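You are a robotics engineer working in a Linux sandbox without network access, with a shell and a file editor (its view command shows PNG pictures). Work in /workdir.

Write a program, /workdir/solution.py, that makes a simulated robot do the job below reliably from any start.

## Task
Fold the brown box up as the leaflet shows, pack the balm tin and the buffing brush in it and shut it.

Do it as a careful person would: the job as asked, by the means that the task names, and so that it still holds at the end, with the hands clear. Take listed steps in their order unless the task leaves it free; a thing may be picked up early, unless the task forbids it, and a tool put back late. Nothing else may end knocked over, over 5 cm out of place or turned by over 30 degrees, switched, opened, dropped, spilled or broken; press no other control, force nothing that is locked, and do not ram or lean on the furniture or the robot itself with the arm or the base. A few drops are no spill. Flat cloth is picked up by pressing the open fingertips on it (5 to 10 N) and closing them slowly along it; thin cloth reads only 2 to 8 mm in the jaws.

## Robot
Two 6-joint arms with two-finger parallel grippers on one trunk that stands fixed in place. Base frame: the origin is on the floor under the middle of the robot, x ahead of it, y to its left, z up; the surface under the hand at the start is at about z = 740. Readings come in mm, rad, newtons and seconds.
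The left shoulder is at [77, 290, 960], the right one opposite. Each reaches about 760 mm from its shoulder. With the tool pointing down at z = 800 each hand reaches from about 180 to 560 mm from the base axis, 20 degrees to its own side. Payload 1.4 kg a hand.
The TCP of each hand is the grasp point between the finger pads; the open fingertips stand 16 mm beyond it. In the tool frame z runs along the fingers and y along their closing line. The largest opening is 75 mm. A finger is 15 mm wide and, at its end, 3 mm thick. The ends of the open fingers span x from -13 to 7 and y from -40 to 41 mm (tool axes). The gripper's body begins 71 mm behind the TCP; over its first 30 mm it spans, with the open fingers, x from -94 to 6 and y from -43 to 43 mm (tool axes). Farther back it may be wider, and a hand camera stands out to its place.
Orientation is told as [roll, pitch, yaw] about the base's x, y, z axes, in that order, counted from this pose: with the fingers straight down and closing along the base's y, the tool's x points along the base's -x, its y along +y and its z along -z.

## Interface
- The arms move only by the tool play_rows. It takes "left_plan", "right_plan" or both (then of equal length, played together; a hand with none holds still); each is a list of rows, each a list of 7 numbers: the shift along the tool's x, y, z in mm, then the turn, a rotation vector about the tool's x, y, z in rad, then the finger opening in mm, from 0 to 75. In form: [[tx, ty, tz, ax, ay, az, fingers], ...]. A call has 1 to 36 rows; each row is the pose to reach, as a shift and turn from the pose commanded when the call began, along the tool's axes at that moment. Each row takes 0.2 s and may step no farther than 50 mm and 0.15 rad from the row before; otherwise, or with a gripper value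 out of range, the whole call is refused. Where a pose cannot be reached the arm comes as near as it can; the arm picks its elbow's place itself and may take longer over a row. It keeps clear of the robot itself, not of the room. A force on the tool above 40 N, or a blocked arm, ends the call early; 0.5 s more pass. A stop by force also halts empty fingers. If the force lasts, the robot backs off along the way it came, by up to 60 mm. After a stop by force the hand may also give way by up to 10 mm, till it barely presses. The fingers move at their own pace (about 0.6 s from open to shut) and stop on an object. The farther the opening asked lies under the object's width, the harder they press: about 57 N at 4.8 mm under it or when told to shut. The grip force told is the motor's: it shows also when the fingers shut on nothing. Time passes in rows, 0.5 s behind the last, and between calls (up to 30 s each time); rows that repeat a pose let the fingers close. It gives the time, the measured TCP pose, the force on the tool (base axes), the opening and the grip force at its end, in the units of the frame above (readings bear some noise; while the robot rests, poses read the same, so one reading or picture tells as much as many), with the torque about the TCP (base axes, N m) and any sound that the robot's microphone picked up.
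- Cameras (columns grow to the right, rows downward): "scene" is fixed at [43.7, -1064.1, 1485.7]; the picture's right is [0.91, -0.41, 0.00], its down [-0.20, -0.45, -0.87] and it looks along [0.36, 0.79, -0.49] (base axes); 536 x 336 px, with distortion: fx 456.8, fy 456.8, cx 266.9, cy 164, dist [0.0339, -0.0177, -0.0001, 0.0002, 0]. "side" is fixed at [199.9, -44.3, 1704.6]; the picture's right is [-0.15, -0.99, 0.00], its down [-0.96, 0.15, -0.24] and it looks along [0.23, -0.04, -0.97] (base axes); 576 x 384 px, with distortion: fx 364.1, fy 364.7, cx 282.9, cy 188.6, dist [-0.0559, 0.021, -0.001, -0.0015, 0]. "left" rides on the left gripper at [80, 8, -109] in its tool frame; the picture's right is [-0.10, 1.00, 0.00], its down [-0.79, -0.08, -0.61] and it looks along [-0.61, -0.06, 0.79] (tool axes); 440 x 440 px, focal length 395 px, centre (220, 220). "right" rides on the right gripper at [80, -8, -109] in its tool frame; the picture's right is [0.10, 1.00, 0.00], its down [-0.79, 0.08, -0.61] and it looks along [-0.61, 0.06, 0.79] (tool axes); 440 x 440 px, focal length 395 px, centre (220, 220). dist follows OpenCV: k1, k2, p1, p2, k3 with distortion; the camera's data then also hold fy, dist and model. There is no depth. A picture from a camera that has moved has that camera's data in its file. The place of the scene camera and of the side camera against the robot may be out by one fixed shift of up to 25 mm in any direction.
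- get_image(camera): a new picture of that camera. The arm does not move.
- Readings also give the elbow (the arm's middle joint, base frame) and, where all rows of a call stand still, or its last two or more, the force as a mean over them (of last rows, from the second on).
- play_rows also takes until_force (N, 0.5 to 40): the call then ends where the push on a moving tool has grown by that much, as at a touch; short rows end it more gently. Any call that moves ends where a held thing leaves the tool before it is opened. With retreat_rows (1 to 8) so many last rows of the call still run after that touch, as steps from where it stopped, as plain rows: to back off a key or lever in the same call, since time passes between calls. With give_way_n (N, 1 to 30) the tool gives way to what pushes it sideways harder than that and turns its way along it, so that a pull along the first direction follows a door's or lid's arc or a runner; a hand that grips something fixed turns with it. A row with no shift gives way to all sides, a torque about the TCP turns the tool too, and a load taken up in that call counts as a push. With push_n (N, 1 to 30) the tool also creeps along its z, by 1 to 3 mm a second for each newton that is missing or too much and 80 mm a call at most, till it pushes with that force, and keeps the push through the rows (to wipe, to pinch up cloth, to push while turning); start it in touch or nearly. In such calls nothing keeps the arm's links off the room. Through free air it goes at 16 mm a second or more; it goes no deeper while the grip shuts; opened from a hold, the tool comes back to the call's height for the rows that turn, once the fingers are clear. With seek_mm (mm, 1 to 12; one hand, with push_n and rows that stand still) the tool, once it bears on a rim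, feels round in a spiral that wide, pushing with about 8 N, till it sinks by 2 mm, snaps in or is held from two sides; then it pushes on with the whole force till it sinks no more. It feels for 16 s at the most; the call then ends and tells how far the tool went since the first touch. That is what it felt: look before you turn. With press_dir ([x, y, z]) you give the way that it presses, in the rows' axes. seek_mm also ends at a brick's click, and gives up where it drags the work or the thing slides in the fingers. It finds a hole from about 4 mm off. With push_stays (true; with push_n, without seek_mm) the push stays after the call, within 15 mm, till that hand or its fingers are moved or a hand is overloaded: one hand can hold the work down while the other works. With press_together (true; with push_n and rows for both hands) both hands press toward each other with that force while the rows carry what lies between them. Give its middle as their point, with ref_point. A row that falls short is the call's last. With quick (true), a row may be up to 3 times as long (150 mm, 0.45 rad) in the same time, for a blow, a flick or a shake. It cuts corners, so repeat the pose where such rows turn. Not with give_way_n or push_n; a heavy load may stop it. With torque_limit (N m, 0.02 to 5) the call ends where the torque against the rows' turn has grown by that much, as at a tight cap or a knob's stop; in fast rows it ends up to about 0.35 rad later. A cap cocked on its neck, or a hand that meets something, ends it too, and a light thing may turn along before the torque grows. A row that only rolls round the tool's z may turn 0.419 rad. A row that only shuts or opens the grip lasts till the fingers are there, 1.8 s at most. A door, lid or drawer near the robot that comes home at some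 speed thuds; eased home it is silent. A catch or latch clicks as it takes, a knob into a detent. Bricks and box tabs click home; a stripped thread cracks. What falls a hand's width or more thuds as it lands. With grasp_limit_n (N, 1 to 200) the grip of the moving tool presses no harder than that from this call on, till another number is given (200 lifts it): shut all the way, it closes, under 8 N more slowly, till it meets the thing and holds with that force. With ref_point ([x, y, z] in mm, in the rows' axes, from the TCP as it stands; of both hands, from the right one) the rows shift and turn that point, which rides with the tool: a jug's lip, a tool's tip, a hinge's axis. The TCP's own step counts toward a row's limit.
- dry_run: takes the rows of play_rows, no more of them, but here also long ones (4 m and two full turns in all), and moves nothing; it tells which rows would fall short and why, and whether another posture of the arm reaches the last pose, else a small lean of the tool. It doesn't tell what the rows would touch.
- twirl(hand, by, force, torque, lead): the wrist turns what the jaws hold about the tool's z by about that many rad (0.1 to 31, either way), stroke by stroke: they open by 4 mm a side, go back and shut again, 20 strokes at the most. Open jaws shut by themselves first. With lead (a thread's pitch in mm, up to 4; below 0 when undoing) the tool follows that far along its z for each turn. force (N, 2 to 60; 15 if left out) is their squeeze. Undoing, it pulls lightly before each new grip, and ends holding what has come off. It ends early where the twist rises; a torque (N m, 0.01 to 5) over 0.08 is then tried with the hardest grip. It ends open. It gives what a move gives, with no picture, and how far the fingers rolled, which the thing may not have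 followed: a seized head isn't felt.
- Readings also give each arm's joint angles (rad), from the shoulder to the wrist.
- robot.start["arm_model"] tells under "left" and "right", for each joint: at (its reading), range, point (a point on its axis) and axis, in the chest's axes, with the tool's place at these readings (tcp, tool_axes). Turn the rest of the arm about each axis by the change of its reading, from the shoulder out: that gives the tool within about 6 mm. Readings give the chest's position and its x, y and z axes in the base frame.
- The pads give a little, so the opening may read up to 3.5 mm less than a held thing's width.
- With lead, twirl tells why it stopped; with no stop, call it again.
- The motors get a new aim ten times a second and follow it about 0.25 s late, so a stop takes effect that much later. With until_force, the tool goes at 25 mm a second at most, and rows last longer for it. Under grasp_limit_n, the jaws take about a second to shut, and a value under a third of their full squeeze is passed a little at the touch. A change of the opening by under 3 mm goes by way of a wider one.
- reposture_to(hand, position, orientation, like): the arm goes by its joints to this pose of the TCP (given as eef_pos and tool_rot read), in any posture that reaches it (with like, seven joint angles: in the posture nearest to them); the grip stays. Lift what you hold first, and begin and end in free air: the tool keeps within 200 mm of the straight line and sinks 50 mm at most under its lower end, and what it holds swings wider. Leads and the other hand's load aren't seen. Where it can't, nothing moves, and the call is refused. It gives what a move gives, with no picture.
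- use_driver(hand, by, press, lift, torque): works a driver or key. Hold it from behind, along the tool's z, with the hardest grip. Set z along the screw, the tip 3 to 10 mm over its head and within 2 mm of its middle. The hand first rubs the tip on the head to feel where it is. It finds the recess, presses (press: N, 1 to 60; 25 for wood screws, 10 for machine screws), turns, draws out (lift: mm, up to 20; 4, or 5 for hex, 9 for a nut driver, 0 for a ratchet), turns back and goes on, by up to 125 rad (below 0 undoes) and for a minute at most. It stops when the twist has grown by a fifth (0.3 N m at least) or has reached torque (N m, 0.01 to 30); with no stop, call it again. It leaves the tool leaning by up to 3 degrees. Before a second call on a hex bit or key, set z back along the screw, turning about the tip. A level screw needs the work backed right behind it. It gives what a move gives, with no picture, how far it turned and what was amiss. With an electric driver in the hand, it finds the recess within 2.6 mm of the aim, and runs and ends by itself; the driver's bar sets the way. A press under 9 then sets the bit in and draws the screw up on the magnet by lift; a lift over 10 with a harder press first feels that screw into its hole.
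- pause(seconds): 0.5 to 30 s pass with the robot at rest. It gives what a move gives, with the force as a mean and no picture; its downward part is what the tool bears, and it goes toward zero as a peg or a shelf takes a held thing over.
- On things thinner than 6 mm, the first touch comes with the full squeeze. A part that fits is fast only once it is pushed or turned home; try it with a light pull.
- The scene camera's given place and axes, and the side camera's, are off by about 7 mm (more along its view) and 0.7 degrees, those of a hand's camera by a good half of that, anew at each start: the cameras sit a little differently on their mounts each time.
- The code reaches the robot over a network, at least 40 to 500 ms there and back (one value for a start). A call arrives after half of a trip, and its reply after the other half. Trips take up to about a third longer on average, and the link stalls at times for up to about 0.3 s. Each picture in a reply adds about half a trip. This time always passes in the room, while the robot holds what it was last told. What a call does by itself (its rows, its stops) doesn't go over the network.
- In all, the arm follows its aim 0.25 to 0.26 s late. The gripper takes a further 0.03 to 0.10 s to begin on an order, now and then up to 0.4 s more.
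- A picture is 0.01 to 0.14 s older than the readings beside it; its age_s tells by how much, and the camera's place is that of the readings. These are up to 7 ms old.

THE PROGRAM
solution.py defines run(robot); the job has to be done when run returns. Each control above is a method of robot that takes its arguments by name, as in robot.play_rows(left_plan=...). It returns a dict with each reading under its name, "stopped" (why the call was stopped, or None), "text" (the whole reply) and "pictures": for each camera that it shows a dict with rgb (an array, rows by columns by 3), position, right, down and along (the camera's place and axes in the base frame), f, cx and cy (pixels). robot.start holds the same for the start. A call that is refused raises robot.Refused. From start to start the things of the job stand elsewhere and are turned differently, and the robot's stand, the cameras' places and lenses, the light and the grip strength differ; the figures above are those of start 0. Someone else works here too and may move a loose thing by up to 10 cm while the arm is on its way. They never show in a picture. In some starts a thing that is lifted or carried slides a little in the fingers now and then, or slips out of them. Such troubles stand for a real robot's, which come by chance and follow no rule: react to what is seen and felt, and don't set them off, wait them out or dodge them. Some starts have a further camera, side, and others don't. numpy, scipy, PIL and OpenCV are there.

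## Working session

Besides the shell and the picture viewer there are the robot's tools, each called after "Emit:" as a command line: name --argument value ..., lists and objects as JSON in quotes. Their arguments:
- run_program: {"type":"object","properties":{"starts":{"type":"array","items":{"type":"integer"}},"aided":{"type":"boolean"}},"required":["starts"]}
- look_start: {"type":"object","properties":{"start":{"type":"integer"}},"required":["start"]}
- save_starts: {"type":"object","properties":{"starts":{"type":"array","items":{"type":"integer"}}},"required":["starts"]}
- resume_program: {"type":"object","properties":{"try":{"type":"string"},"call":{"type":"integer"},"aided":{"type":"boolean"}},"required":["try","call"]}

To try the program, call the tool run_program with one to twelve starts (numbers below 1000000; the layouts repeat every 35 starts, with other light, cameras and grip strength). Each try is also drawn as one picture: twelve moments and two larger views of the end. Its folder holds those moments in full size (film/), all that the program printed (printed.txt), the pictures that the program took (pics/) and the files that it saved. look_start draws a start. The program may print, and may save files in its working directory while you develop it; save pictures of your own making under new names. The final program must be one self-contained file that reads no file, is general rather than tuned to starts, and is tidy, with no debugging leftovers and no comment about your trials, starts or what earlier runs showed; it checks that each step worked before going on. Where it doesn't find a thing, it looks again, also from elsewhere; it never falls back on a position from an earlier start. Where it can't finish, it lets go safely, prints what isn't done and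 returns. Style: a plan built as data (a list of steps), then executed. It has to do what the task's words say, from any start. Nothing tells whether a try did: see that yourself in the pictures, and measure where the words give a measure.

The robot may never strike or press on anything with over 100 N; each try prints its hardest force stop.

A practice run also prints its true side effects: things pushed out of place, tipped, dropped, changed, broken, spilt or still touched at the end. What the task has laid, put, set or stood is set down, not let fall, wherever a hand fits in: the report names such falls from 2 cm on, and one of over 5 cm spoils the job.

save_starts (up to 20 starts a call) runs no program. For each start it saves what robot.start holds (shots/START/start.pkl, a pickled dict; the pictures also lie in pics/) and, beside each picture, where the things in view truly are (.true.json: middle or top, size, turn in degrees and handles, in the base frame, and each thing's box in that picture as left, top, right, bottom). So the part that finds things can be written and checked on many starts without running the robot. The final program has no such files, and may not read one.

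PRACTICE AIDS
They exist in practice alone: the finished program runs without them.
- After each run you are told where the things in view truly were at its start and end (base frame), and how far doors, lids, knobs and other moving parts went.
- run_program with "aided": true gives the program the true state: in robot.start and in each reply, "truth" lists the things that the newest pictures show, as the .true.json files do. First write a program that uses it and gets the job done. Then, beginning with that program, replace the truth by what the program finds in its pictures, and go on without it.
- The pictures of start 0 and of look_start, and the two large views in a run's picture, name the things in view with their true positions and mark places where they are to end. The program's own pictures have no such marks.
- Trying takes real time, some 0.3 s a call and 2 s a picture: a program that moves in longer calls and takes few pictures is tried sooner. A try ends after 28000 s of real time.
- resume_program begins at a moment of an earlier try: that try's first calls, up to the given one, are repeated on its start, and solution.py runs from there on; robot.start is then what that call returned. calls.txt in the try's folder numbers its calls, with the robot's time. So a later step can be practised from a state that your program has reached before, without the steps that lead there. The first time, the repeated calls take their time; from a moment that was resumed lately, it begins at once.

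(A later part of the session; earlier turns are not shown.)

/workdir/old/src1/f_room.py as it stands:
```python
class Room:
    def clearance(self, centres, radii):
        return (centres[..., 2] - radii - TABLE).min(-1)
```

```bash
cd /workdir; cat src/e_moves.py src/f_room.py src/g_plan.py
```

```text
# ---------------------------------------------------------------- how the fingers meet the card

PITCHES = (0, 12, -12, 25, -25, 38, -38)
FLIPS = (1, -1)
SLOPES = (35, 46, 57)   # degrees, of a hand that takes a low panel; a flatter one would meet the table


def rest_after(angle):
    """Where a crease springs back to, once it has been held at this angle for some seconds."""
    return .63 * angle - 5


def lowest_corner(axes, gap):
    """Height of the lowest corner of the fingers' ends above their middle."""
    return -5.2 * abs(axes[2, 0]) - (gap / 2 + 3) * abs(axes[2, 1])


def leaning(degrees, azimuth):
    """The rotation that leans an upright hand so far."""
    return turn(about(2, np.radians(azimuth)) @ EY * np.radians(degrees))


def across_box(pitch, flip, tilt=0.):
    """Fingers that close along the box's y, pitched along the creases and tilted to point towards the lid."""
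    return about(0, np.radians(tilt)) @ about(1, np.radians(pitch)) @ tool_axes(-UP, flip * EY)


class Pinch:
    """One finger stands on the card beside the crease; the other squeezes the panel's edge and rolls it up."""

    def __init__(self, name, pitch, flip, along):
        panel = PANELS[name]
        extra = 3.4 if name == 'inner wall' else 0.
        self.out, self.length = panel.outward, panel.length + extra
        self.hinge = panel.hinge - extra * self.out + along * panel.along
        self.level = turn(self.out * np.radians(pitch)) @ tool_axes(-UP, flip * self.out)
        self.roll_axis = panel.along
        self.top = 60. if extra else 45.

    def way(self, anchor, gap, roll, opening):
        """The inner finger stands so far inside the crease, and the closing line rises by roll."""
        spin = turn(self.roll_axis * np.radians(roll))
        half = spin @ self.out * gap / 2
        foot = self.hinge - anchor * self.out + UP * (CARD / 2 - lowest_corner(self.level, 0))
        return Way(foot + half + 3 * UP * max(0., cos_sin(roll)[1]), spin @ self.level, opening, offset=-half)

    def start(self, angle):
        """Open, with the outer finger just beyond the panel's edge."""
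        way = self.way(75 - self.length * cos_sin(angle)[0] - 5, 75, -2.6, 75)
        way.offset = 0 * UP
        return way

    def rolled(self, anchor, angle, begun_at=0.):
        c, s = cos_sin(angle)
        out, up = self.length * c + 1.5 * s + anchor, self.length * s - 1.5 * c - 1.5
        depth = max(0., self.length * cos_sin(begun_at)[1] - 2)
        gap = np.sqrt(max(out ** 2 + up ** 2 - depth ** 2, 1.))
        return self.way(anchor, gap, np.degrees(np.arctan2(up, out) - np.arctan2(depth, gap)), 0)


class Grip:
    """The fingers take a panel by its free edge. On a low panel they come in steeper, and turn it as they shut."""

    DEPTH = 14.

    def __init__(self, name, pitch, flip, along=0., slope=0.):
        panel = PANELS[name]
        self.name, self.hinge_axis, self.edge, self.slope = name, panel.along, panel.outward, slope
        self.thickness = 9.6 if name == 'front wall' else CARD
        self.spot = (panel.hinge + (panel.length - self.DEPTH) * panel.outward + along * panel.along
                     + (self.thickness - CARD) / 2 * UP)
        self.level = about(2, np.radians(pitch)) @ tool_axes(-panel.outward, flip * UP)
        self.cost = abs(pitch) * .006 + abs(along) * .004 + max(slope - SLOPES[0], 0) * .012
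        self.deeper = max(panel.length - self.DEPTH - 17 / cos_sin(slope)[1], 0) if slope else 0.

    def way(self, box, angle=None, gap=0., off=0.):
        """On the panel, or so far off its edge, with the panel as it is or at the angle."""
        box = box if angle is None else box.bent(creases(self.name, angle))
        rotation, shift = box.folds()[self.name]
        return Way(rotation @ (self.spot + (off or -self.deeper) * self.edge) + shift, rotation @ self.level, gap)

    def lowest(self, box):
        return max(self.slope, box.bend(self.name)) if self.slope else box.bend(self.name)

    def open_ways(self, box):
        """Before the edge, and astride the panel."""
        slant = self.lowest(box) - box.bend(self.name)
        way = self.way(box, gap=round(23 + self.thickness + slant / 8), off=-slant / 12)
        spin = turn(self.hinge_axis * np.radians(slant))
        way.axes = spin @ way.axes
        way.tip[2] = max(way.tip[2], 2 - lowest_corner(way.axes, way.gap))
        outward = spin @ box.folds()[self.name][0] @ self.edge
        return [way.moved(38 * outward), way.moved(24 * outward), way]


def edge_grips(box, name, pitches, alongs):
    slopes = [0] + [slope for slope in SLOPES if slope > box.bend(name) + 1]
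    return [Grip(name, *how) for how in itertools.product(pitches, FLIPS, alongs, slopes[-len(SLOPES):])]


class EarGrip(Grip):
    """The fingers come down on an ear's upper edge."""

    def __init__(self, name, pitch, flip):
        super().__init__(name, pitch, flip)
        panel = PANELS[name]
        self.edge = PANELS[panel.parent].outward
        self.spot = panel.hinge + 32 * panel.outward + 4 * self.edge
        self.level = about(2, np.radians(pitch)) @ tool_axes(-self.edge, flip * UP)


def pressing_ways(spots, height, tilts=(0, 25, 42)):
    """Shut fingers that stand on the spots, leaning and rolled every way; each with its lean in degrees."""
    for tilt in tilts:
        for azimuth, roll in itertools.product(range(0, 360, 45) if tilt else [0], range(0, 360, 90)):
            axes = leaning(tilt, azimuth) @ about(2, np.radians(roll)) @ HAND_DOWN
            for x, y in spots:
                yield Way(vec(x, y, height - lowest_corner(axes, 0)), axes, 0.), tilt


def scooping_ways(box, pitch, flip, along):
    """One finger scoops the front up and drives the inner wall over."""
    front_now, top, inner = (box.angles[name] for name in ('front wall', 'wall top', 'inner wall'))
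    ways = []
    for front, first, second, reach, tilt, gap, forward, down in (
            (0, 0, 0, 56, 45, 0, 0, 0), (0, 0, 0, 34, 45, 0, 0, 0), (10, 11, 20, 30, 45, 0, 0, 0),
            (25, 15, 25, 26, 40, 0, 0, 0), (45, 16, 26, 22, 30, 0, 1, 0), (65, 17, 27, 17, 20, 0, 2, 0),
            (86, 17, 27, 15, 10, 30, 2, 0), (86, 30, 33, 14, 5, 30, 1, 7), (85, 50, 38, 14, 5, 30, 0, 11),
            (85, 70, 42, 14, 5, 28, -1, 12), (86, 90, 45, 14, 5, 26, -1, 12)):
        touch = box.bent({'front wall': max(front, front_now), 'wall top': max(first, top),
                          'inner wall': max(second, inner)}).point(
            'inner wall', (along, PANELS['inner wall'].hinge[1] - reach, 0))
        axes = across_box(pitch, flip, tilt)
        tip = touch - (gap / 2 + 2) * flip * axes[:, 1] - UP * lowest_corner(axes, 0)
        if front == 0:
            tip[2] = 2.5 - lowest_corner(axes, 0)
        ways.append(Way(tip, axes, gap, vec(0, forward, -down)))
    return ways


def straddling_ways(box, pitch, flip, along):
    """The open fingers come down over a front wall that has sprung back, and stand it up again."""
    now, hinge = min(box.angles['front wall'], 87), PANELS['front wall'].hinge
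    return [Way(hinge + about(0, np.radians(90 - angle)) @ vec(along, inward, height),
                across_box(pitch, flip, 90 - angle), 30., vec(0, 0, -down))
            for angle, inward, height, down in (
                (now, 5, 75, 0), (now, 5, 52, 0), (now, 8, 36, 3), ((now + 87) / 2, 12, 35, 5), (87, 12, 35, 7))]


def roll_over_ways(box, pitch, flip, along):
    """The front goes up and over; the fingers then slide down the double wall and squeeze it at its foot."""
    start = straddling_ways if box.bend('inner wall') > 70 and box.bend('front wall') > 30 else scooping_ways
    return start(box, pitch, flip, along) + [
        Way(vec(along, y, z), across_box(pitch, flip), gap, -down * UP) for y, z, gap, down in (
            (-66, 31, 30, 4), (-63, 22, 30, 2), (-62, 15, 27, 3), (-62, 10, 27, 3), (-64, 10, 19, 0), (-66, 11, 13, 0),
            (-68, 11, 6, 0), (-68, 13, 12, 0), (-68, 22, 12, 0))]


def on_front_wall(tilt, flip, along, pitch=0., gap=75.):
    """Both fingers stand on top of the double wall; the hand leans away from the lid by tilt."""
    axes = about(0, np.radians(tilt)) @ about(1, np.radians(pitch)) @ tool_axes(-UP, flip * EX)
    return Way(vec(along, -67 + tilt / 16, 47 - lowest_corner(axes, gap)), axes, gap)


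def push_on(box, name, along, reach, axes, force, off=3.):
    """Shut fingers against the outside of a panel, so far from its crease."""
    outside = -box.folds()[name][0][:, 2]
    touch = box.point(name, (along, PANELS[name].hinge[1] + reach, 0))
    return Way(touch + off * outside, axes, 0., -force * outside)


def lid_at(box, lid, flap=0.):
    return box.bent({'back wall': 90.5, 'lid': lid, 'flap': max(flap, box.angles['flap'])})


def lid_raising_ways(box, axes, along):
    """A finger lifts the lid and stands the back wall up."""
    back, lid = box.angles['back wall'], box.angles['lid']
    ways = [push_on(box, 'lid', along, reach, axes, 0, 14) for reach in (158, 112)]
    for way in ways:
        way.tip[2] = max(ways[1].tip[2], 4 - lowest_corner(axes, 0))
    for back_to, lid_to, reach, force in ((45, 8, 112, 1), (58, 15, 92, 1), (68, 22, 68, 2), (76, 28, 50, 3),
                                          (91, 34, 44, 4)):
        bent = box.bent({'back wall': max(back_to, back), 'lid': max(lid_to, lid)})
        ways.append(push_on(bent, 'lid', along, reach, axes, force))
    return ways


def lid_holding_way(box, axes, along, lid):
    """One finger holds the lid at this angle, and the other stands behind the back wall."""
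    way = push_on(lid_at(box, lid), 'lid', along, 30 / cos_sin(lid)[1], axes, 4, 1.5)
    rearward = axes[:, 1] * np.sign(axes[1, 1])
    gap = round(32 / rearward[1])
    way = way.moved(gap / 2 * rearward - UP * lowest_corner(axes, -6), gap, way.force)
    way.offset = -gap / 2 * rearward
    return way


def tucking_way(box, holding, lid, flap, reach, force, off=0.):
    """The fingers that stood on the front wall push the flap in."""
    way = push_on(lid_at(box, lid, flap), 'flap', holding.tip[0], reach, holding.axes, force, off + 4.5)
    return way.moved(gap=holding.gap, force=way.force)


# ---------------------------------------------------------------- the room

CELL = 10.
CELLS = grid(np.arange(0, 1100, CELL), np.arange(-1000, 900, CELL))
LOW_THINGS, TALL_THINGS = 45., 330.


def distance_map(mask):
    """Distance in mm from the marked cells; below zero within them."""
    if not mask.any():
        return np.full(mask.shape, 1000.)
    return np.where(mask, .5 - ndimage.distance_transform_edt(mask), ndimage.distance_transform_edt(~mask) - .5) * CELL


def look_up(table, points):
    index = np.moveaxis((points[..., :2] - CELLS[0, 0]) / CELL, -1, 0)
    return ndimage.map_coordinates(table, index, order=1, mode='nearest')


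class Room:
    """Where the table's top is, and what stands on it."""

    def __init__(self, top, low, tall):
        self.top, self.low, self.tall = top, low, tall
        self.from_top, self.from_low, self.from_tall = map(distance_map, (top, low, tall))

    def with_items(self, items):
        low = self.low.copy()
        for item in items:
            own = item.to_own(np.dstack([CELLS, 0 * CELLS[..., 0]]))
            low |= inside(item.outline(), own, CELL / 2)
        return Room(self.top, low, self.tall)

    def on_top(self, points):
        """How far within the table's edges."""
        return -look_up(self.from_top, points)

    def clearance(self, centres, radii):
        height = centres[..., 2] - TABLE
        rooms = [np.hypot(np.maximum(look_up(distances, centres), 0), np.maximum(height - top, 0))
                 for distances, top in ((self.from_low, LOW_THINGS), (self.from_tall, TALL_THINGS))]
        return (np.minimum(*rooms) - radii).min(-1)

    def fit(self, box, places):
        """By how many mm the box at these places keeps on the table and off other things."""
        cloud = box.cloud()
        cloud = cloud[np.argsort(-cloud[:, 2])]
        cloud = cloud[np.unique(np.round(cloud[:, :2] / 24), axis=0, return_index=True)[1]]
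        fit = self.on_top(on_places(places, grid([-65, 65], [-45, 45, 95], [0.]))).min((1, 2, 3))
        near = fit > -40
        points = on_places(places[near], cloud)
        front = np.where(cloud[:, 2] > 15, SLAB_FRONT + 12, 115.)
        fit[near] = np.minimum.reduce([fit[near], look_up(self.from_low, points).min(-1) - 24,
                                       look_up(self.from_tall, points).min(-1) - 34, (points[..., 0] - front).min(-1)])
        return fit


# ---------------------------------------------------------------- choosing hands, postures and the box's place

ENOUGH = .2     # of scores: 0 is at some limit, 1 is well clear of all
HOVER = 50.     # from this height a hand comes down to hold the card


def other_hand(hand):
    return 'left' if hand == 'right' else 'right'


class Move:
    """One way for a hand to do its part: key waypoints, the points that need table under them, and details."""

    def __init__(self, how, keys, cost=0., feet=((0, 0),), limit=1.):
        self.how, self.keys, self.cost, self.limit = how, keys, cost, limit
        self.feet = np.array([vec(*foot[:2], 0) for foot in feet])


def clear_moves(hand, moves, cloud, margin=2.):
    """The moves whose hand keeps off the table and off the points, the fingers' ends aside."""
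    tree = cKDTree(np.vstack([cloud[cloud[:, 2] > 2 * CARD], -999 * UP]))
    kept = []
    for move in moves:
        centres, radii = (np.array(part) for part in zip(*(key.balls(hand) for key in move.keys)))
        if ((centres[..., 2] - radii)[:, :-2].min() > margin
                and (tree.query(centres, distance_upper_bound=60)[0] - radii).min() > margin):
            kept.append(move)
    return kept


class Moves:
    """A hand's moves for one purpose, rated together for many places of the thing they belong to."""

    def __init__(self, hand, moves):
        self.hand, self.moves = hand, moves
        self.tips = np.array([[key.tip for key in move.keys] for move in moves])
        self.axes = np.array([[key.axes for key in move.keys] for move in moves])
        self.feet = np.array([move.feet for move in moves])
        self.costs, self.limits = np.array([(move.cost, move.limit) for move in moves]).T
        self.gap = max(key.gap for key in moves[0].keys)

    def balls(self):
        balls = tool_balls(self.hand, self.gap)
        return self.tips[:, :, None] + (balls[:, :3] - TIP) @ np.swapaxes(self.axes, -1, -2), balls[:, 3]

    def rate(self, room, places):
        """Scores [place, move] and postures [place, move, key, 6]."""
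        q = solve_tip(self.hand, on_places(places, self.tips), about(2, places[:, 2, None, None]) @ self.axes)
        scores = np.minimum.reduce([(joint_room(q).min(-1) - .01) / .24,
                                    room.on_top(on_places(places, self.feet)).min(-1) / 25,
                                    np.broadcast_to(self.limits, q.shape[:2])])
        reached = scores > 0
        if reached.any():
            centres, radii, points = arm_balls(self.hand, q[reached], self.gap)
            wrist = (centres[..., :ARM_BALLS, 2] - radii[:ARM_BALLS]).min(-1) - TABLE - 20
            clearance = np.minimum.reduce([body_room(centres, radii, points) + 6, wrist,
                                           room.clearance(centres, radii) - 2])
            scores[reached] = np.minimum(scores[reached], clearance.min(-1) / 25)
        return scores, q


class Choice:
    def __init__(self, score, value, hand=None, move=None, aids=()):
        self.score, self.value, self.hand, self.move, self.aids = score, value, hand, move, aids


class Team:
    """The moves of the working hand and, for each duty of the other, its moves and the keys during which it lasts."""

    def __init__(self, hand, moves, duties=()):
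        self.usable = bool(moves) and all(aids for aids, _ in duties)
        if not self.usable:
            return
        self.work = Moves(hand, moves)
        self.duties = []
        centres, radii = self.work.balls()
        for aids, during in duties:
            aid = Moves(other_hand(hand), aids)
            aid_centres, aid_radii = aid.balls()
            apart = [np.minimum(mutual_room(aid_centres[:, 0], aid_radii, own.reshape(-1, 3), np.tile(radii, len(own))),
                                mutual_room(aid_centres[:, -1, None], aid_radii, own[[0, -1]], radii).min(1))
                     for own in centres[:, during]]
            self.duties.append((aid, during, self.apart_score(np.array(apart))))

    @staticmethod
    def apart_score(clearance):
        return np.minimum((clearance - 4) / 24, 1)

    def choices(self, room, places, tries):
        """The best choice for each place."""
        scores, q = self.work.rate(room, places)
        best = [Choice(-1., -1.)] * len(places)
        hopeful = np.flatnonzero(scores.max(1) > 0)
        if not len(hopeful):
            return best
        rated = [aid.rate(room, places[hopeful]) for aid, _, _ in self.duties]
        for row, place in enumerate(hopeful):
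            pairs = [np.minimum(apart, aid_scores[row]) for (_, _, apart), (aid_scores, _) in zip(self.duties, rated)]
            values = np.minimum.reduce([scores[place]] + [pair.max(1) for pair in pairs]) - self.work.costs
            for move in np.argsort(-values)[:tries]:
                if values[move] <= max(best[place].value, -.3):
                    break
                score, cost, aids = scores[place, move], self.work.costs[move], []
                for (aid, during, _), pair, (_, aid_q) in zip(self.duties, pairs, rated):
                    few = np.argsort(aid.costs - pair[move])[:3 * tries]
                    own = arm_balls(self.work.hand, q[place, move, during], self.work.gap)
                    others = arm_balls(aid.hand, aid_q[row, few][:, [0, -1], None], aid.gap)
                    apart = np.nan_to_num(mutual_room(*own[:2], *others[:2]), nan=-99)
                    apart = np.minimum(apart[:, 0].min(1), apart[:, 1, [0, -1]].min(1))
                    both = np.minimum(pair[move, few], self.apart_score(apart))
                    pick = np.argmax(both - aid.costs[few])
                    score, cost = min(score, both[pick]), cost + aid.costs[few[pick]]
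                    aids.append(aid.moves[few[pick]])
                if score > 0 and score - cost > best[place].value:
                    best[place] = Choice(score, score - cost, self.work.hand, self.work.moves[move], aids)
        return best


def best_choices(teams, room, places, tries=2):
    options = [[Choice(-1., -1.)] * len(places)] + [team.choices(room, places, tries) for team in teams if team.usable]
    return [max(choices, key=lambda choice: choice.value) for choices in zip(*options)]


class Routes:
    """The cheapest ways to slide the box, grip by grip, from where it is to all places of a lattice."""

    STRIDE, TURNS, REGRIP = 25., 36, 500.

    def __init__(self, room, box, handles):
        self.room, self.box = room, box
        x, y, yaw = box.place
        xs, ys = x + self.STRIDE * np.arange(-20, 21), y + self.STRIDE * np.arange(-36, 37)
        xs, ys = xs[(xs > min(200, x - 1)) & (xs < max(700, x + 1))], ys[abs(ys) < max(500, abs(y) + 1)]
        lattice = grid(xs, ys, yaw + 2 * np.pi * np.arange(self.TURNS) / self.TURNS)
        places = lattice.reshape(-1, 3)
        fit = np.concatenate([room.fit(box, part) for part in np.array_split(places, 20)])
        start = np.argmin(norm(places - box.place))
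        self.least_fit = min(fit[start] - 3, 0)
        free = fit >= self.least_fit
        self.places, self.fit = places[free], fit[free]
        index = np.where(free, np.cumsum(free) - 1, -1)
        self.start, count = index[start], len(self.places)
        index = index.reshape(lattice.shape[:3])
        pairs = [(index[1:], index[:-1]), (index[:, 1:], index[:, :-1]), (index, np.roll(index, 1, 2))]
        a, b = (np.concatenate([pair[k].ravel() for pair in pairs]) for k in (0, 1))
        a, b = a[(a >= 0) & (b >= 0)], b[(a >= 0) & (b >= 0)]
        length = self.STRIDE * (1 + np.maximum(15 - self.fit[b], 0) / 8)
        self.layers, edges = [None], [(a[:0], a[:0], length[:0])]
        for hand, move, can_take in handles:
            scores = Moves(hand, [move]).rate(room, self.places)[0][:, 0]
            layer = count * len(self.layers)
            self.layers.append((hand, move))
            both = (scores[a] > ENOUGH) & (scores[b] > ENOUGH)
            edges.append((layer + a[both], layer + b[both], (length * (2 - scores[b]))[both]))
            spots = np.flatnonzero(scores > .5)
            spots = np.r_[spots[spots != self.start], [self.start] * bool(can_take)].astype(int)
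            edges.append((spots, layer + spots, np.full(len(spots), self.REGRIP * (.5 + move.cost))))
        tails, heads, weights = (np.concatenate(part) for part in zip(*edges))
        graph = csr_matrix((weights, (tails, heads)), (count * len(self.layers),) * 2)
        costs, self.previous = dijkstra(graph, False, self.start, return_predecessors=True)
        self.costs = costs[:count]

    def first_leg(self, goal):
        """The hand, the move and the places of the first grip on the way to the goal."""
        nodes = [goal]
        while nodes[0] != self.start:
            nodes.insert(0, self.previous[nodes[0]])
        layers, spots = np.divmod(nodes[1:], len(self.places))
        hand, move = self.layers[layers[0]]
        places = self.places[spots[:np.argmax(layers == 0)]]
        places[:, 2] = self.box.place[2] + np.unwrap(places[:, 2] - self.box.place[2])
        return hand, move, self.straightened(Moves(hand, [move]), places)

    def straightened(self, moves, places):
        for last in range(len(places) - 1, 0, -1):
            line = np.linspace(places[0], places[last], 2 * last + 1)
            if last == 1 or (self.room.fit(self.box, line).min() >= min(self.room.fit(self.box, places).min(), 10)
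                             and moves.rate(self.room, line)[0].min() > 2 * ENOUGH):
                return np.vstack([line[:-1], self.straightened(moves, places[last:])])
        return places
```

```bash
cd /workdir; cat src/i_job.py dev/x.py dev/cal0.py
```

```text
# ---------------------------------------------------------------- the robot at work

HOLD_FORCE = 24.


class Job:
    def __init__(self, robot):
        self.link = Link(robot)
        self.arms = {name: Arm(self.link, name) for name in SIDE}
        self.items = {'brush': Item('brush', (104, 36, 29)), 'tin': Item('tin', (53, 53, 25))}
        self.bench = self.box = None
        self.parked, self.busy = set(), set()
        self.dice = np.random.default_rng(0)

    def other(self, arm):
        return self.arms[other_hand(arm.name)]

    def room(self, without=None):
        return self.bench.with_items([item for item in self.items.values()
                                      if item.place is not None and not item.packed and item is not without])

    def cloud(self, box=None, without=()):
        """Points on the card and on what is packed, in the box's axes."""
        return np.vstack([(box or self.box).cloud(without)] + [
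            self.box.to_own(item.to_world(item.cloud())) + CARD * UP for item in self.items.values() if item.packed])

    # ------------------------------------------------------------ through free air

    def free_path(self, arm, goal, gap, other_q, load=None):
        """Postures that lead a hand to the goal over whatever lies between. A load is given as points in tool axes."""
        start, room, other = arm.q, self.room(), self.other(arm)
        gap = round(max(gap, arm.gap))
        card = cKDTree(self.box.to_world(self.cloud()) if self.box else [0 * UP])
        rival = arm_balls(other.name, other_q, round(other.gap))[:2]

        def clearances(q):
            centres, radii, points = arm_balls(arm.name, q, gap)
            body, tips = body_room(centres, radii, points), centres[:, -1]
            if load is not None:
                tcp, axes = chain(arm.name, q)[:2]
                centres = np.concatenate([centres, tcp[:, None] + load @ np.swapaxes(axes, 1, 2)], 1)
                radii = np.r_[radii, np.full(len(load), 3.)]
            things = np.minimum(np.minimum(card.query(centres)[0] - 2, centres[..., 2] - TABLE) - radii,
                                room.clearance(centres, radii)[:, None]).min(1)
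            return np.c_[things, body, mutual_room(centres, radii, *rival)], tips

        ends, end_tips = clearances(np.array([start, goal]))
        lifts = sorted(itertools.product((0, 30, 60, 100, 150, 210), (0, 50, 100, -50, -100)),
                       key=lambda lift: lift[0] + 1.5 * abs(lift[1]))
        for up, out in lifts if ends[1, 2] > 0 else ():
            high = [raised(start, up, out), raised(goal, up, out)]
            for vias in (high[:1], high[1:], high) if up or out else ([],):
                postures = [start, *vias, goal]
                if vias and joint_room(np.array(vias)).min() < 0:
                    continue
                found, tips = clearances(np.vstack([np.linspace(a, b, int(np.abs(b - a).max() / .05) + 2)
                                                    for a, b in zip(postures, postures[1:])]))
                away = norm(tips[:, None] - end_tips)[..., None]
                if (found >= np.minimum((ends - 3 + away * vec(.2, 0, .06)).min(1), vec(22, 0, 14))).all():
                    return postures
        return None

    def travel(self, arm, way, load=None, **options):
        other = self.other(arm)
        postures = self.free_path(arm, arm.posture(way), way.gap, other.q, load)
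        if postures:
            self.parked.discard(arm.name)
            arm.swing(postures, way.gap, **options)
            arm.settle()
        elif other.name in self.busy | self.parked:
            raise Trouble(f'there is no free way for the {arm.name} hand')
        else:
            self.park(other, keep=arm)
            self.travel(arm, way, load, **options)

    def bring_both(self, arm, way, other_way):
        """Takes both hands to waypoints at the box, in an order that leaves the second a free way."""
        turns = [(arm, way.on(self.box)), (self.other(arm), other_way.on(self.box))]
        self.park(turns[1][0])
        if not self.free_path(turns[1][0], turns[1][0].posture(turns[1][1]), other_way.gap, arm.posture(turns[0][1])):
            self.park(arm)
            turns.reverse()
        for hand, goal in turns:
            self.travel(hand, goal)
            self.busy.add(hand.name)

    def park(self, arm, keep=None):
        if arm.name not in self.parked:
            busy = set(self.busy)
            self.busy |= {keep.name} if keep else set()
            try:
                self.travel(arm, Way(vec(265, 470 * SIDE[arm.name], 950), HAND_DOWN, 75.))
            finally:
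                self.busy = busy
            self.parked.add(arm.name)

    def free_hands(self):
        """Lets go of everything and lifts both hands clear."""
        for arm in self.arms.values():
            try:
                if arm.now().tip[2] < TABLE + 120:
                    arm.grip(min(75., arm.gap + 25), grasp_limit_n=200)
                    arm.rise(70)
            except Trouble as trouble:
                print(f'While letting go, {trouble}.')
        self.busy.clear()

    # ------------------------------------------------------------ at the box

    def follow(self, arm, ways, step=30., **options):
        arm.follow([way.on(self.box) for way in ways], step, **options)

    def approach(self, arm, way):
        """Goes to a waypoint just before the box, and sees from there that the box is where it was."""
        self.travel(arm, way.on(self.box))
        self.glance(arm)

    def approach_holding(self, arm, way, holding):
        """As approach, while the other hand holds the card down."""
        self.bring_both(arm, way, holding.moved(HOVER * UP))
        self.other(arm).land(holding.on(self.box), HOLD_FORCE)
        self.glance(arm)

    def close_in(self, arm, grip):
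        """From before a panel's edge, grips it."""
        _, near, astride = grip.open_ways(self.box)
        self.follow(arm, [near], step=8)
        arm.settle()
        self.follow(arm, [astride], step=6)
        arm.grip(0, 4)
        if abs(arm.gap - grip.thickness) > 2.1:
            raise Trouble(f'the fingers missed the {grip.name}')
        drawn = self.box.axes @ (astride.tip - grip.way(self.box, grip.lowest(self.box)).tip)
        self.set_box(self.box.at(self.box.place + drawn * vec(1, 1, 0)))

    def bend(self, arm, grip, angle):
        now = grip.lowest(self.box)
        self.follow(arm, [grip.way(self.box, a) for a in np.linspace(now, angle, int(abs(angle - now) / 6) + 2)])
        self.box = self.box.bent(creases(grip.name, angle))

    def let_go(self, arm, grip):
        arm.grip(30)
        self.follow(arm, [grip.way(self.box, gap=30., off=40)], step=12)
        arm.settle()

    def set_box(self, box):
        """The box has moved, and what is packed with it."""
        for item in self.items.values():
            if item.packed:
                spot = box.to_world(self.box.to_own(item.origin))
                item.place = vec(*spot[:2], item.place[2] + box.place[2] - self.box.place[2])
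        self.box = box

    # ------------------------------------------------------------ bringing the box within reach

    def handles(self, room):
        """The grips by which the box can be slid, each with the way to take it where the box is, if there is one."""
        for name, hand in itertools.product(('right side', 'left side'), SIDE):
            if self.box.bend(name) < LIFTED:
                continue
            upright = self.box if self.box.bend(name) > 70 else self.box.bent({name: 90})
            cloud = self.cloud(without=[name])
            for pitch in (0, 22, -22, 42, -42):
                grips = edge_grips(self.box, name, [pitch], [0])
                for alike in grips[:len(grips) // 2], grips[len(grips) // 2:]:
                    keys = alike[0].open_ways(upright)[::2]
                    takes = [move.how for move in clear_moves(
                        hand, [Move(grip, grip.open_ways(self.box) + keys) for grip in alike], cloud)
                        if Moves(hand, [move]).rate(room, self.box.place[None])[0].max() > ENOUGH]
                    for move in clear_moves(hand, [Move((takes + alike)[0], keys, abs(pitch) * .005)], cloud):
                        yield hand, move, bool(takes)

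    def destination(self, routes, room, chains):
        """Of the places that the box can be slid to, a near one that suits a next step, and those after it."""
        spots = np.flatnonzero(np.isfinite(routes.costs) & (routes.fit > min(8, routes.fit.max() - 10)))
        spots = self.dice.permutation(spots[spots != routes.start])[:2400]
        spots = spots[np.argsort(routes.costs[spots])]
        steps = [step for chain in chains for step in chain]
        teams = {step: step.teams(self) for step in steps}
        merits = np.full(len(spots), -np.inf)
        for first in (chain[0] for chain in chains):
            for part in np.array_split(np.arange(len(spots)), len(spots) // 150 + 1):
                choices = best_choices(teams[first], room, routes.places[spots[part]])
                merits[part] = [choice.value if choice.score > 1.5 * ENOUGH else -np.inf for choice in choices]
                if (merits > .75).sum() > 60:
                    break
            if np.isfinite(merits).any():
                break
        else:
            raise Trouble(f'there is no place on the table from which to {steps[0].title}')
        merits -= routes.costs[spots] / 4000
        few = np.argsort(-merits)[:80]
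        for step in steps:
            if step is not first:
                merits[few] += [.4 * max(choice.value, 0)
                                for choice in best_choices(teams[step], room, routes.places[spots[few]])]
        return spots[few[np.argmax(merits[few])]]

    def slide(self, chains):
        """Slides the box, with one grip, towards a place that suits the steps."""
        room = self.room()
        routes = Routes(room, self.box, self.handles(room))
        hand, move, places = routes.first_leg(self.destination(routes, room, chains))
        arm, grip = self.arms[hand], move.how
        self.park(self.other(arm))
        self.approach(arm, grip.open_ways(self.box)[0])
        self.close_in(arm, grip)
        if self.box.bend(grip.name) <= 70:
            self.bend(arm, grip, 90)
        way = grip.way(self.box).moved(1.5 * UP)
        places[0] = self.box.place
        arm.follow([way.on(self.box.at(place)) for place in places], step=16, carrying=True)
        self.set_box(self.box.at(places[-1]))
        self.let_go(arm, grip)

    # ------------------------------------------------------------ working through the plan

    def complete(self, chains):
        """Does the chains of steps, each in its own order, and looks after every step."""
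        tries = collections.Counter()
        while True:
            pending = [steps for steps in ([step for step in chain if not step.done(self)] for chain in chains)
                       if steps]
            if not pending:
                return
            options = [(best_choices(chain[0].teams(self), self.room(), self.box.place[None], 8)[0], chain[0])
                       for chain in pending]
            choice, step = max(options, key=lambda option: option[0].value)
            here = choice.score > ENOUGH and (choice.value > step.picky or tries['slide'] > 1)
            tries[step if here else 'slide'] += 1
            if tries[step] > 5 or tries['slide'] > 8:
                raise Trouble(f'it did not manage to {step.title}')
            try:
                if here:
                    tries['slide'] = 0
                    arm = self.arms[choice.hand]
                    self.park(self.other(arm))
                    step.run(self, arm, choice.move.how, *(aid.how for aid in choice.aids))
                    self.busy.clear()
                else:
                    self.slide(pending)
            except Trouble as trouble:
                print(f'While about to {step.title}: {trouble}.')
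                self.free_hands()
            self.look(step.watched if here else ())


import pickle, builtins, traceback, time
np.set_printoptions(precision=2,suppress=True,linewidth=200)
_LOG=[]
def print(*a): _LOG.append(' '.join(str(x) for x in a))
TN={n:'brown box '+{'flap':'lid flap','right wing':'right lid wing','left wing':'left lid wing'}.get(n,n) for n in PANELS if n!='base' and 'tab' not in n}
ORDER=['right side','left side','right front ear','left front ear','right back ear','left back ear','front wall','wall top','inner wall','back wall','lid','right wing','left wing','flap']
NL=('back wall','lid','right wing','left wing','flap','right back ear','left back ear')
NF=('front wall','inner wall','right side','left side','right front ear','left front ear')
ITEMS={'tin':'balm tin','brush':'buffing brush'}
def manual_room(xe,yl,xl):
    x,y=CELLS[...,0],CELLS[...,1]; top=(x>xe)&(y<yl)&(x<xe+600)
    return Room(top,top&(y<yl-790),(x>xl)&(y<yl))
def known(*a): return Box((0,0,0),dict(zip(ORDER,a)))
def show(box): return f'{box.place[:2].round(0)} {round(np.degrees(wrap(box.place[2])))} '+' '.join(str(round(box.angles[n]))+(' |' if i in(1,5,8,10) else '') for i,n in enumerate(ORDER))
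class X(Job):
    def __init__(s,robot):
        super().__init__(robot)
        for h in SIDE: s.arms[h].cal=CAL[h]
        s.bench=manual_room(304,176,730); s.cams=('side','scene','left','right'); s.t0=time.process_time()
    def truth(s): return {t['name']:t for t in s.link.reply.get('truth',[])}
    def true_box(s,full=True):
        T=s.truth()
        if full:
            for c in s.cams:
                T.update({t['name']:t for t in s.link.robot.get_image(camera=c)['truth']})
                if all(n in T for n in list(TN.values())+['brown box']): break
        b=T.get('brown box'); old=s.box or Box((0,0,0)); new=old.bent({n:T[k]['now'] for n,k in TN.items() if k in T})
        return (new.at((*b['centre'][:2],np.radians(b['yaw']))) if b else new),T
    def look(s,watched=()):
        s.box,T=s.true_box(); print(f'  look t{s.link.reply["time"]:.0f} c{time.process_time()-s.t0:.0f}',show(s.box),'tl',T.get('brown box',{}).get('tilt'),'ck',s.link.clicks)
        for n,k in ITEMS.items():
            if k in T:
                it=s.items[n]; it.place=vec(*T[k]['centre'][:2],np.radians(T[k]['yaw'])); o=s.box.to_own(it.origin); it.packed=bool(abs(o[0])<80 and abs(o[1])<60)
                if it.packed: print('   in',n,o[:2].round(0),T[k]['centre'][2],T[k]['tilt'])
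    def glance(s,arm):
        b,T=s.true_box(False); s.set_box(s.box.at(b.place+UP*(s.box.place[2]+wrap(b.place[2]-s.box.place[2])-b.place[2])))
    def glance_at(s,arm,item): pass
    def note(s,l,arm=None,*names):
        b,T=s.true_box(False); o=f'{l} t{s.link.reply["time"]:.0f}'
        if arm: o+=f' tip {b.to_own(arm.now().tip).round(0)} F {(arm.force@b.axes).round(0)} g {arm.gap}'
        if 'brown box' in T: o+=f' box {s.box.to_own(b.origin)[:2].round(0)} {np.degrees(wrap(b.place[2]-s.box.place[2])):.0f} tl {T["brown box"]["tilt"]}'
        print(o,[round(T[TN[k]]['now']) if TN[k] in T else None for n in names for k in creases(n,0)],s.link.clicks)
def _traced(cls):
    old=cls.run
    def run(self,job,arm,*a):
        print(self.title,arm.name,'score',np.round([_C[0].score,_C[0].value],2) if _C else '','call',job.link.calls); return old(self,job,arm,*a)
    cls.run=run
_C=[]
for _c in (Lift,Fold,RollOver,ClickTabs,RaiseLid,Pack,Shut): _traced(_c)
_bc=best_choices
def best_choices(teams,room,places,tries=2):
    r=_bc(teams,room,places,tries)
    if tries==8: _C[:]=[r[0]] if not _C or _C[0].value<r[0].value or getattr(_C[0],'t',0)!=len(_LOG) else _C; _C[0].t=len(_LOG)
    return r
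_fl=Routes.first_leg
def _first_leg(s,goal):
    h,m,p=_fl(s,goal); print('slide',h,m.how.name,'to',p[-1,:2].round(0),round(np.degrees(wrap(p[-1,2]))),'goal',s.places[goal,:2].round(0),round(np.degrees(wrap(s.places[goal,2]))),'cost',round(s.costs[goal]),'of',len(s.places)); return h,m,p
Routes.first_leg=_first_leg
class Counting:
    def __init__(s,robot): s.robot=robot; s.start=robot.start; s.Refused=robot.Refused; s.n=0
    def __getattr__(s,k):
        def f(**a): r=getattr(s.robot,k)(**a); s.n+=1; return r
        return f
Link.calls=property(lambda s:s.robot.n)
def run(robot):
    j=X(Counting(robot)); j.store=[]
    try: main(j,j.arms['left'],j.arms['right'])
    except Exception as e: print(repr(e),[(f.name,f.lineno) for f in traceback.extract_tb(e.__traceback__)],[l for l in j.link.reply['text'].split('\n') if 'short' in l]); builtins.print('ERR')
    open('log.txt','w').write('\n'.join(_LOG)); pickle.dump(j.store,open('store.pkl','wb'))
CAL={'left':np.array([5.6, -2.1, -8.01, 7.21, 17.03, -17.25, 3.31, 0.98, 0.41, 1.74, -0.27, -2.44, -0.0, 0.12, 0.8, 5.67, 7.7, -0.0, 0.49, 0.47, 0.11, 9.57, -1.5, -0.14]),'right':np.array([-6.42, 4.86, 1.9, -0.69, -24.37, 22.03, 5.31, 0.37, -6.71, -6.3, -1.21, -1.83, -0.0, 0.21, -0.17, 9.96, 19.25, -0.0, -0.35, -2.32, 1.02, -4.67, -8.48, -0.16])}
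BOX0=([439.99, -100.94, 740.0],-2.5833723906422996)
```

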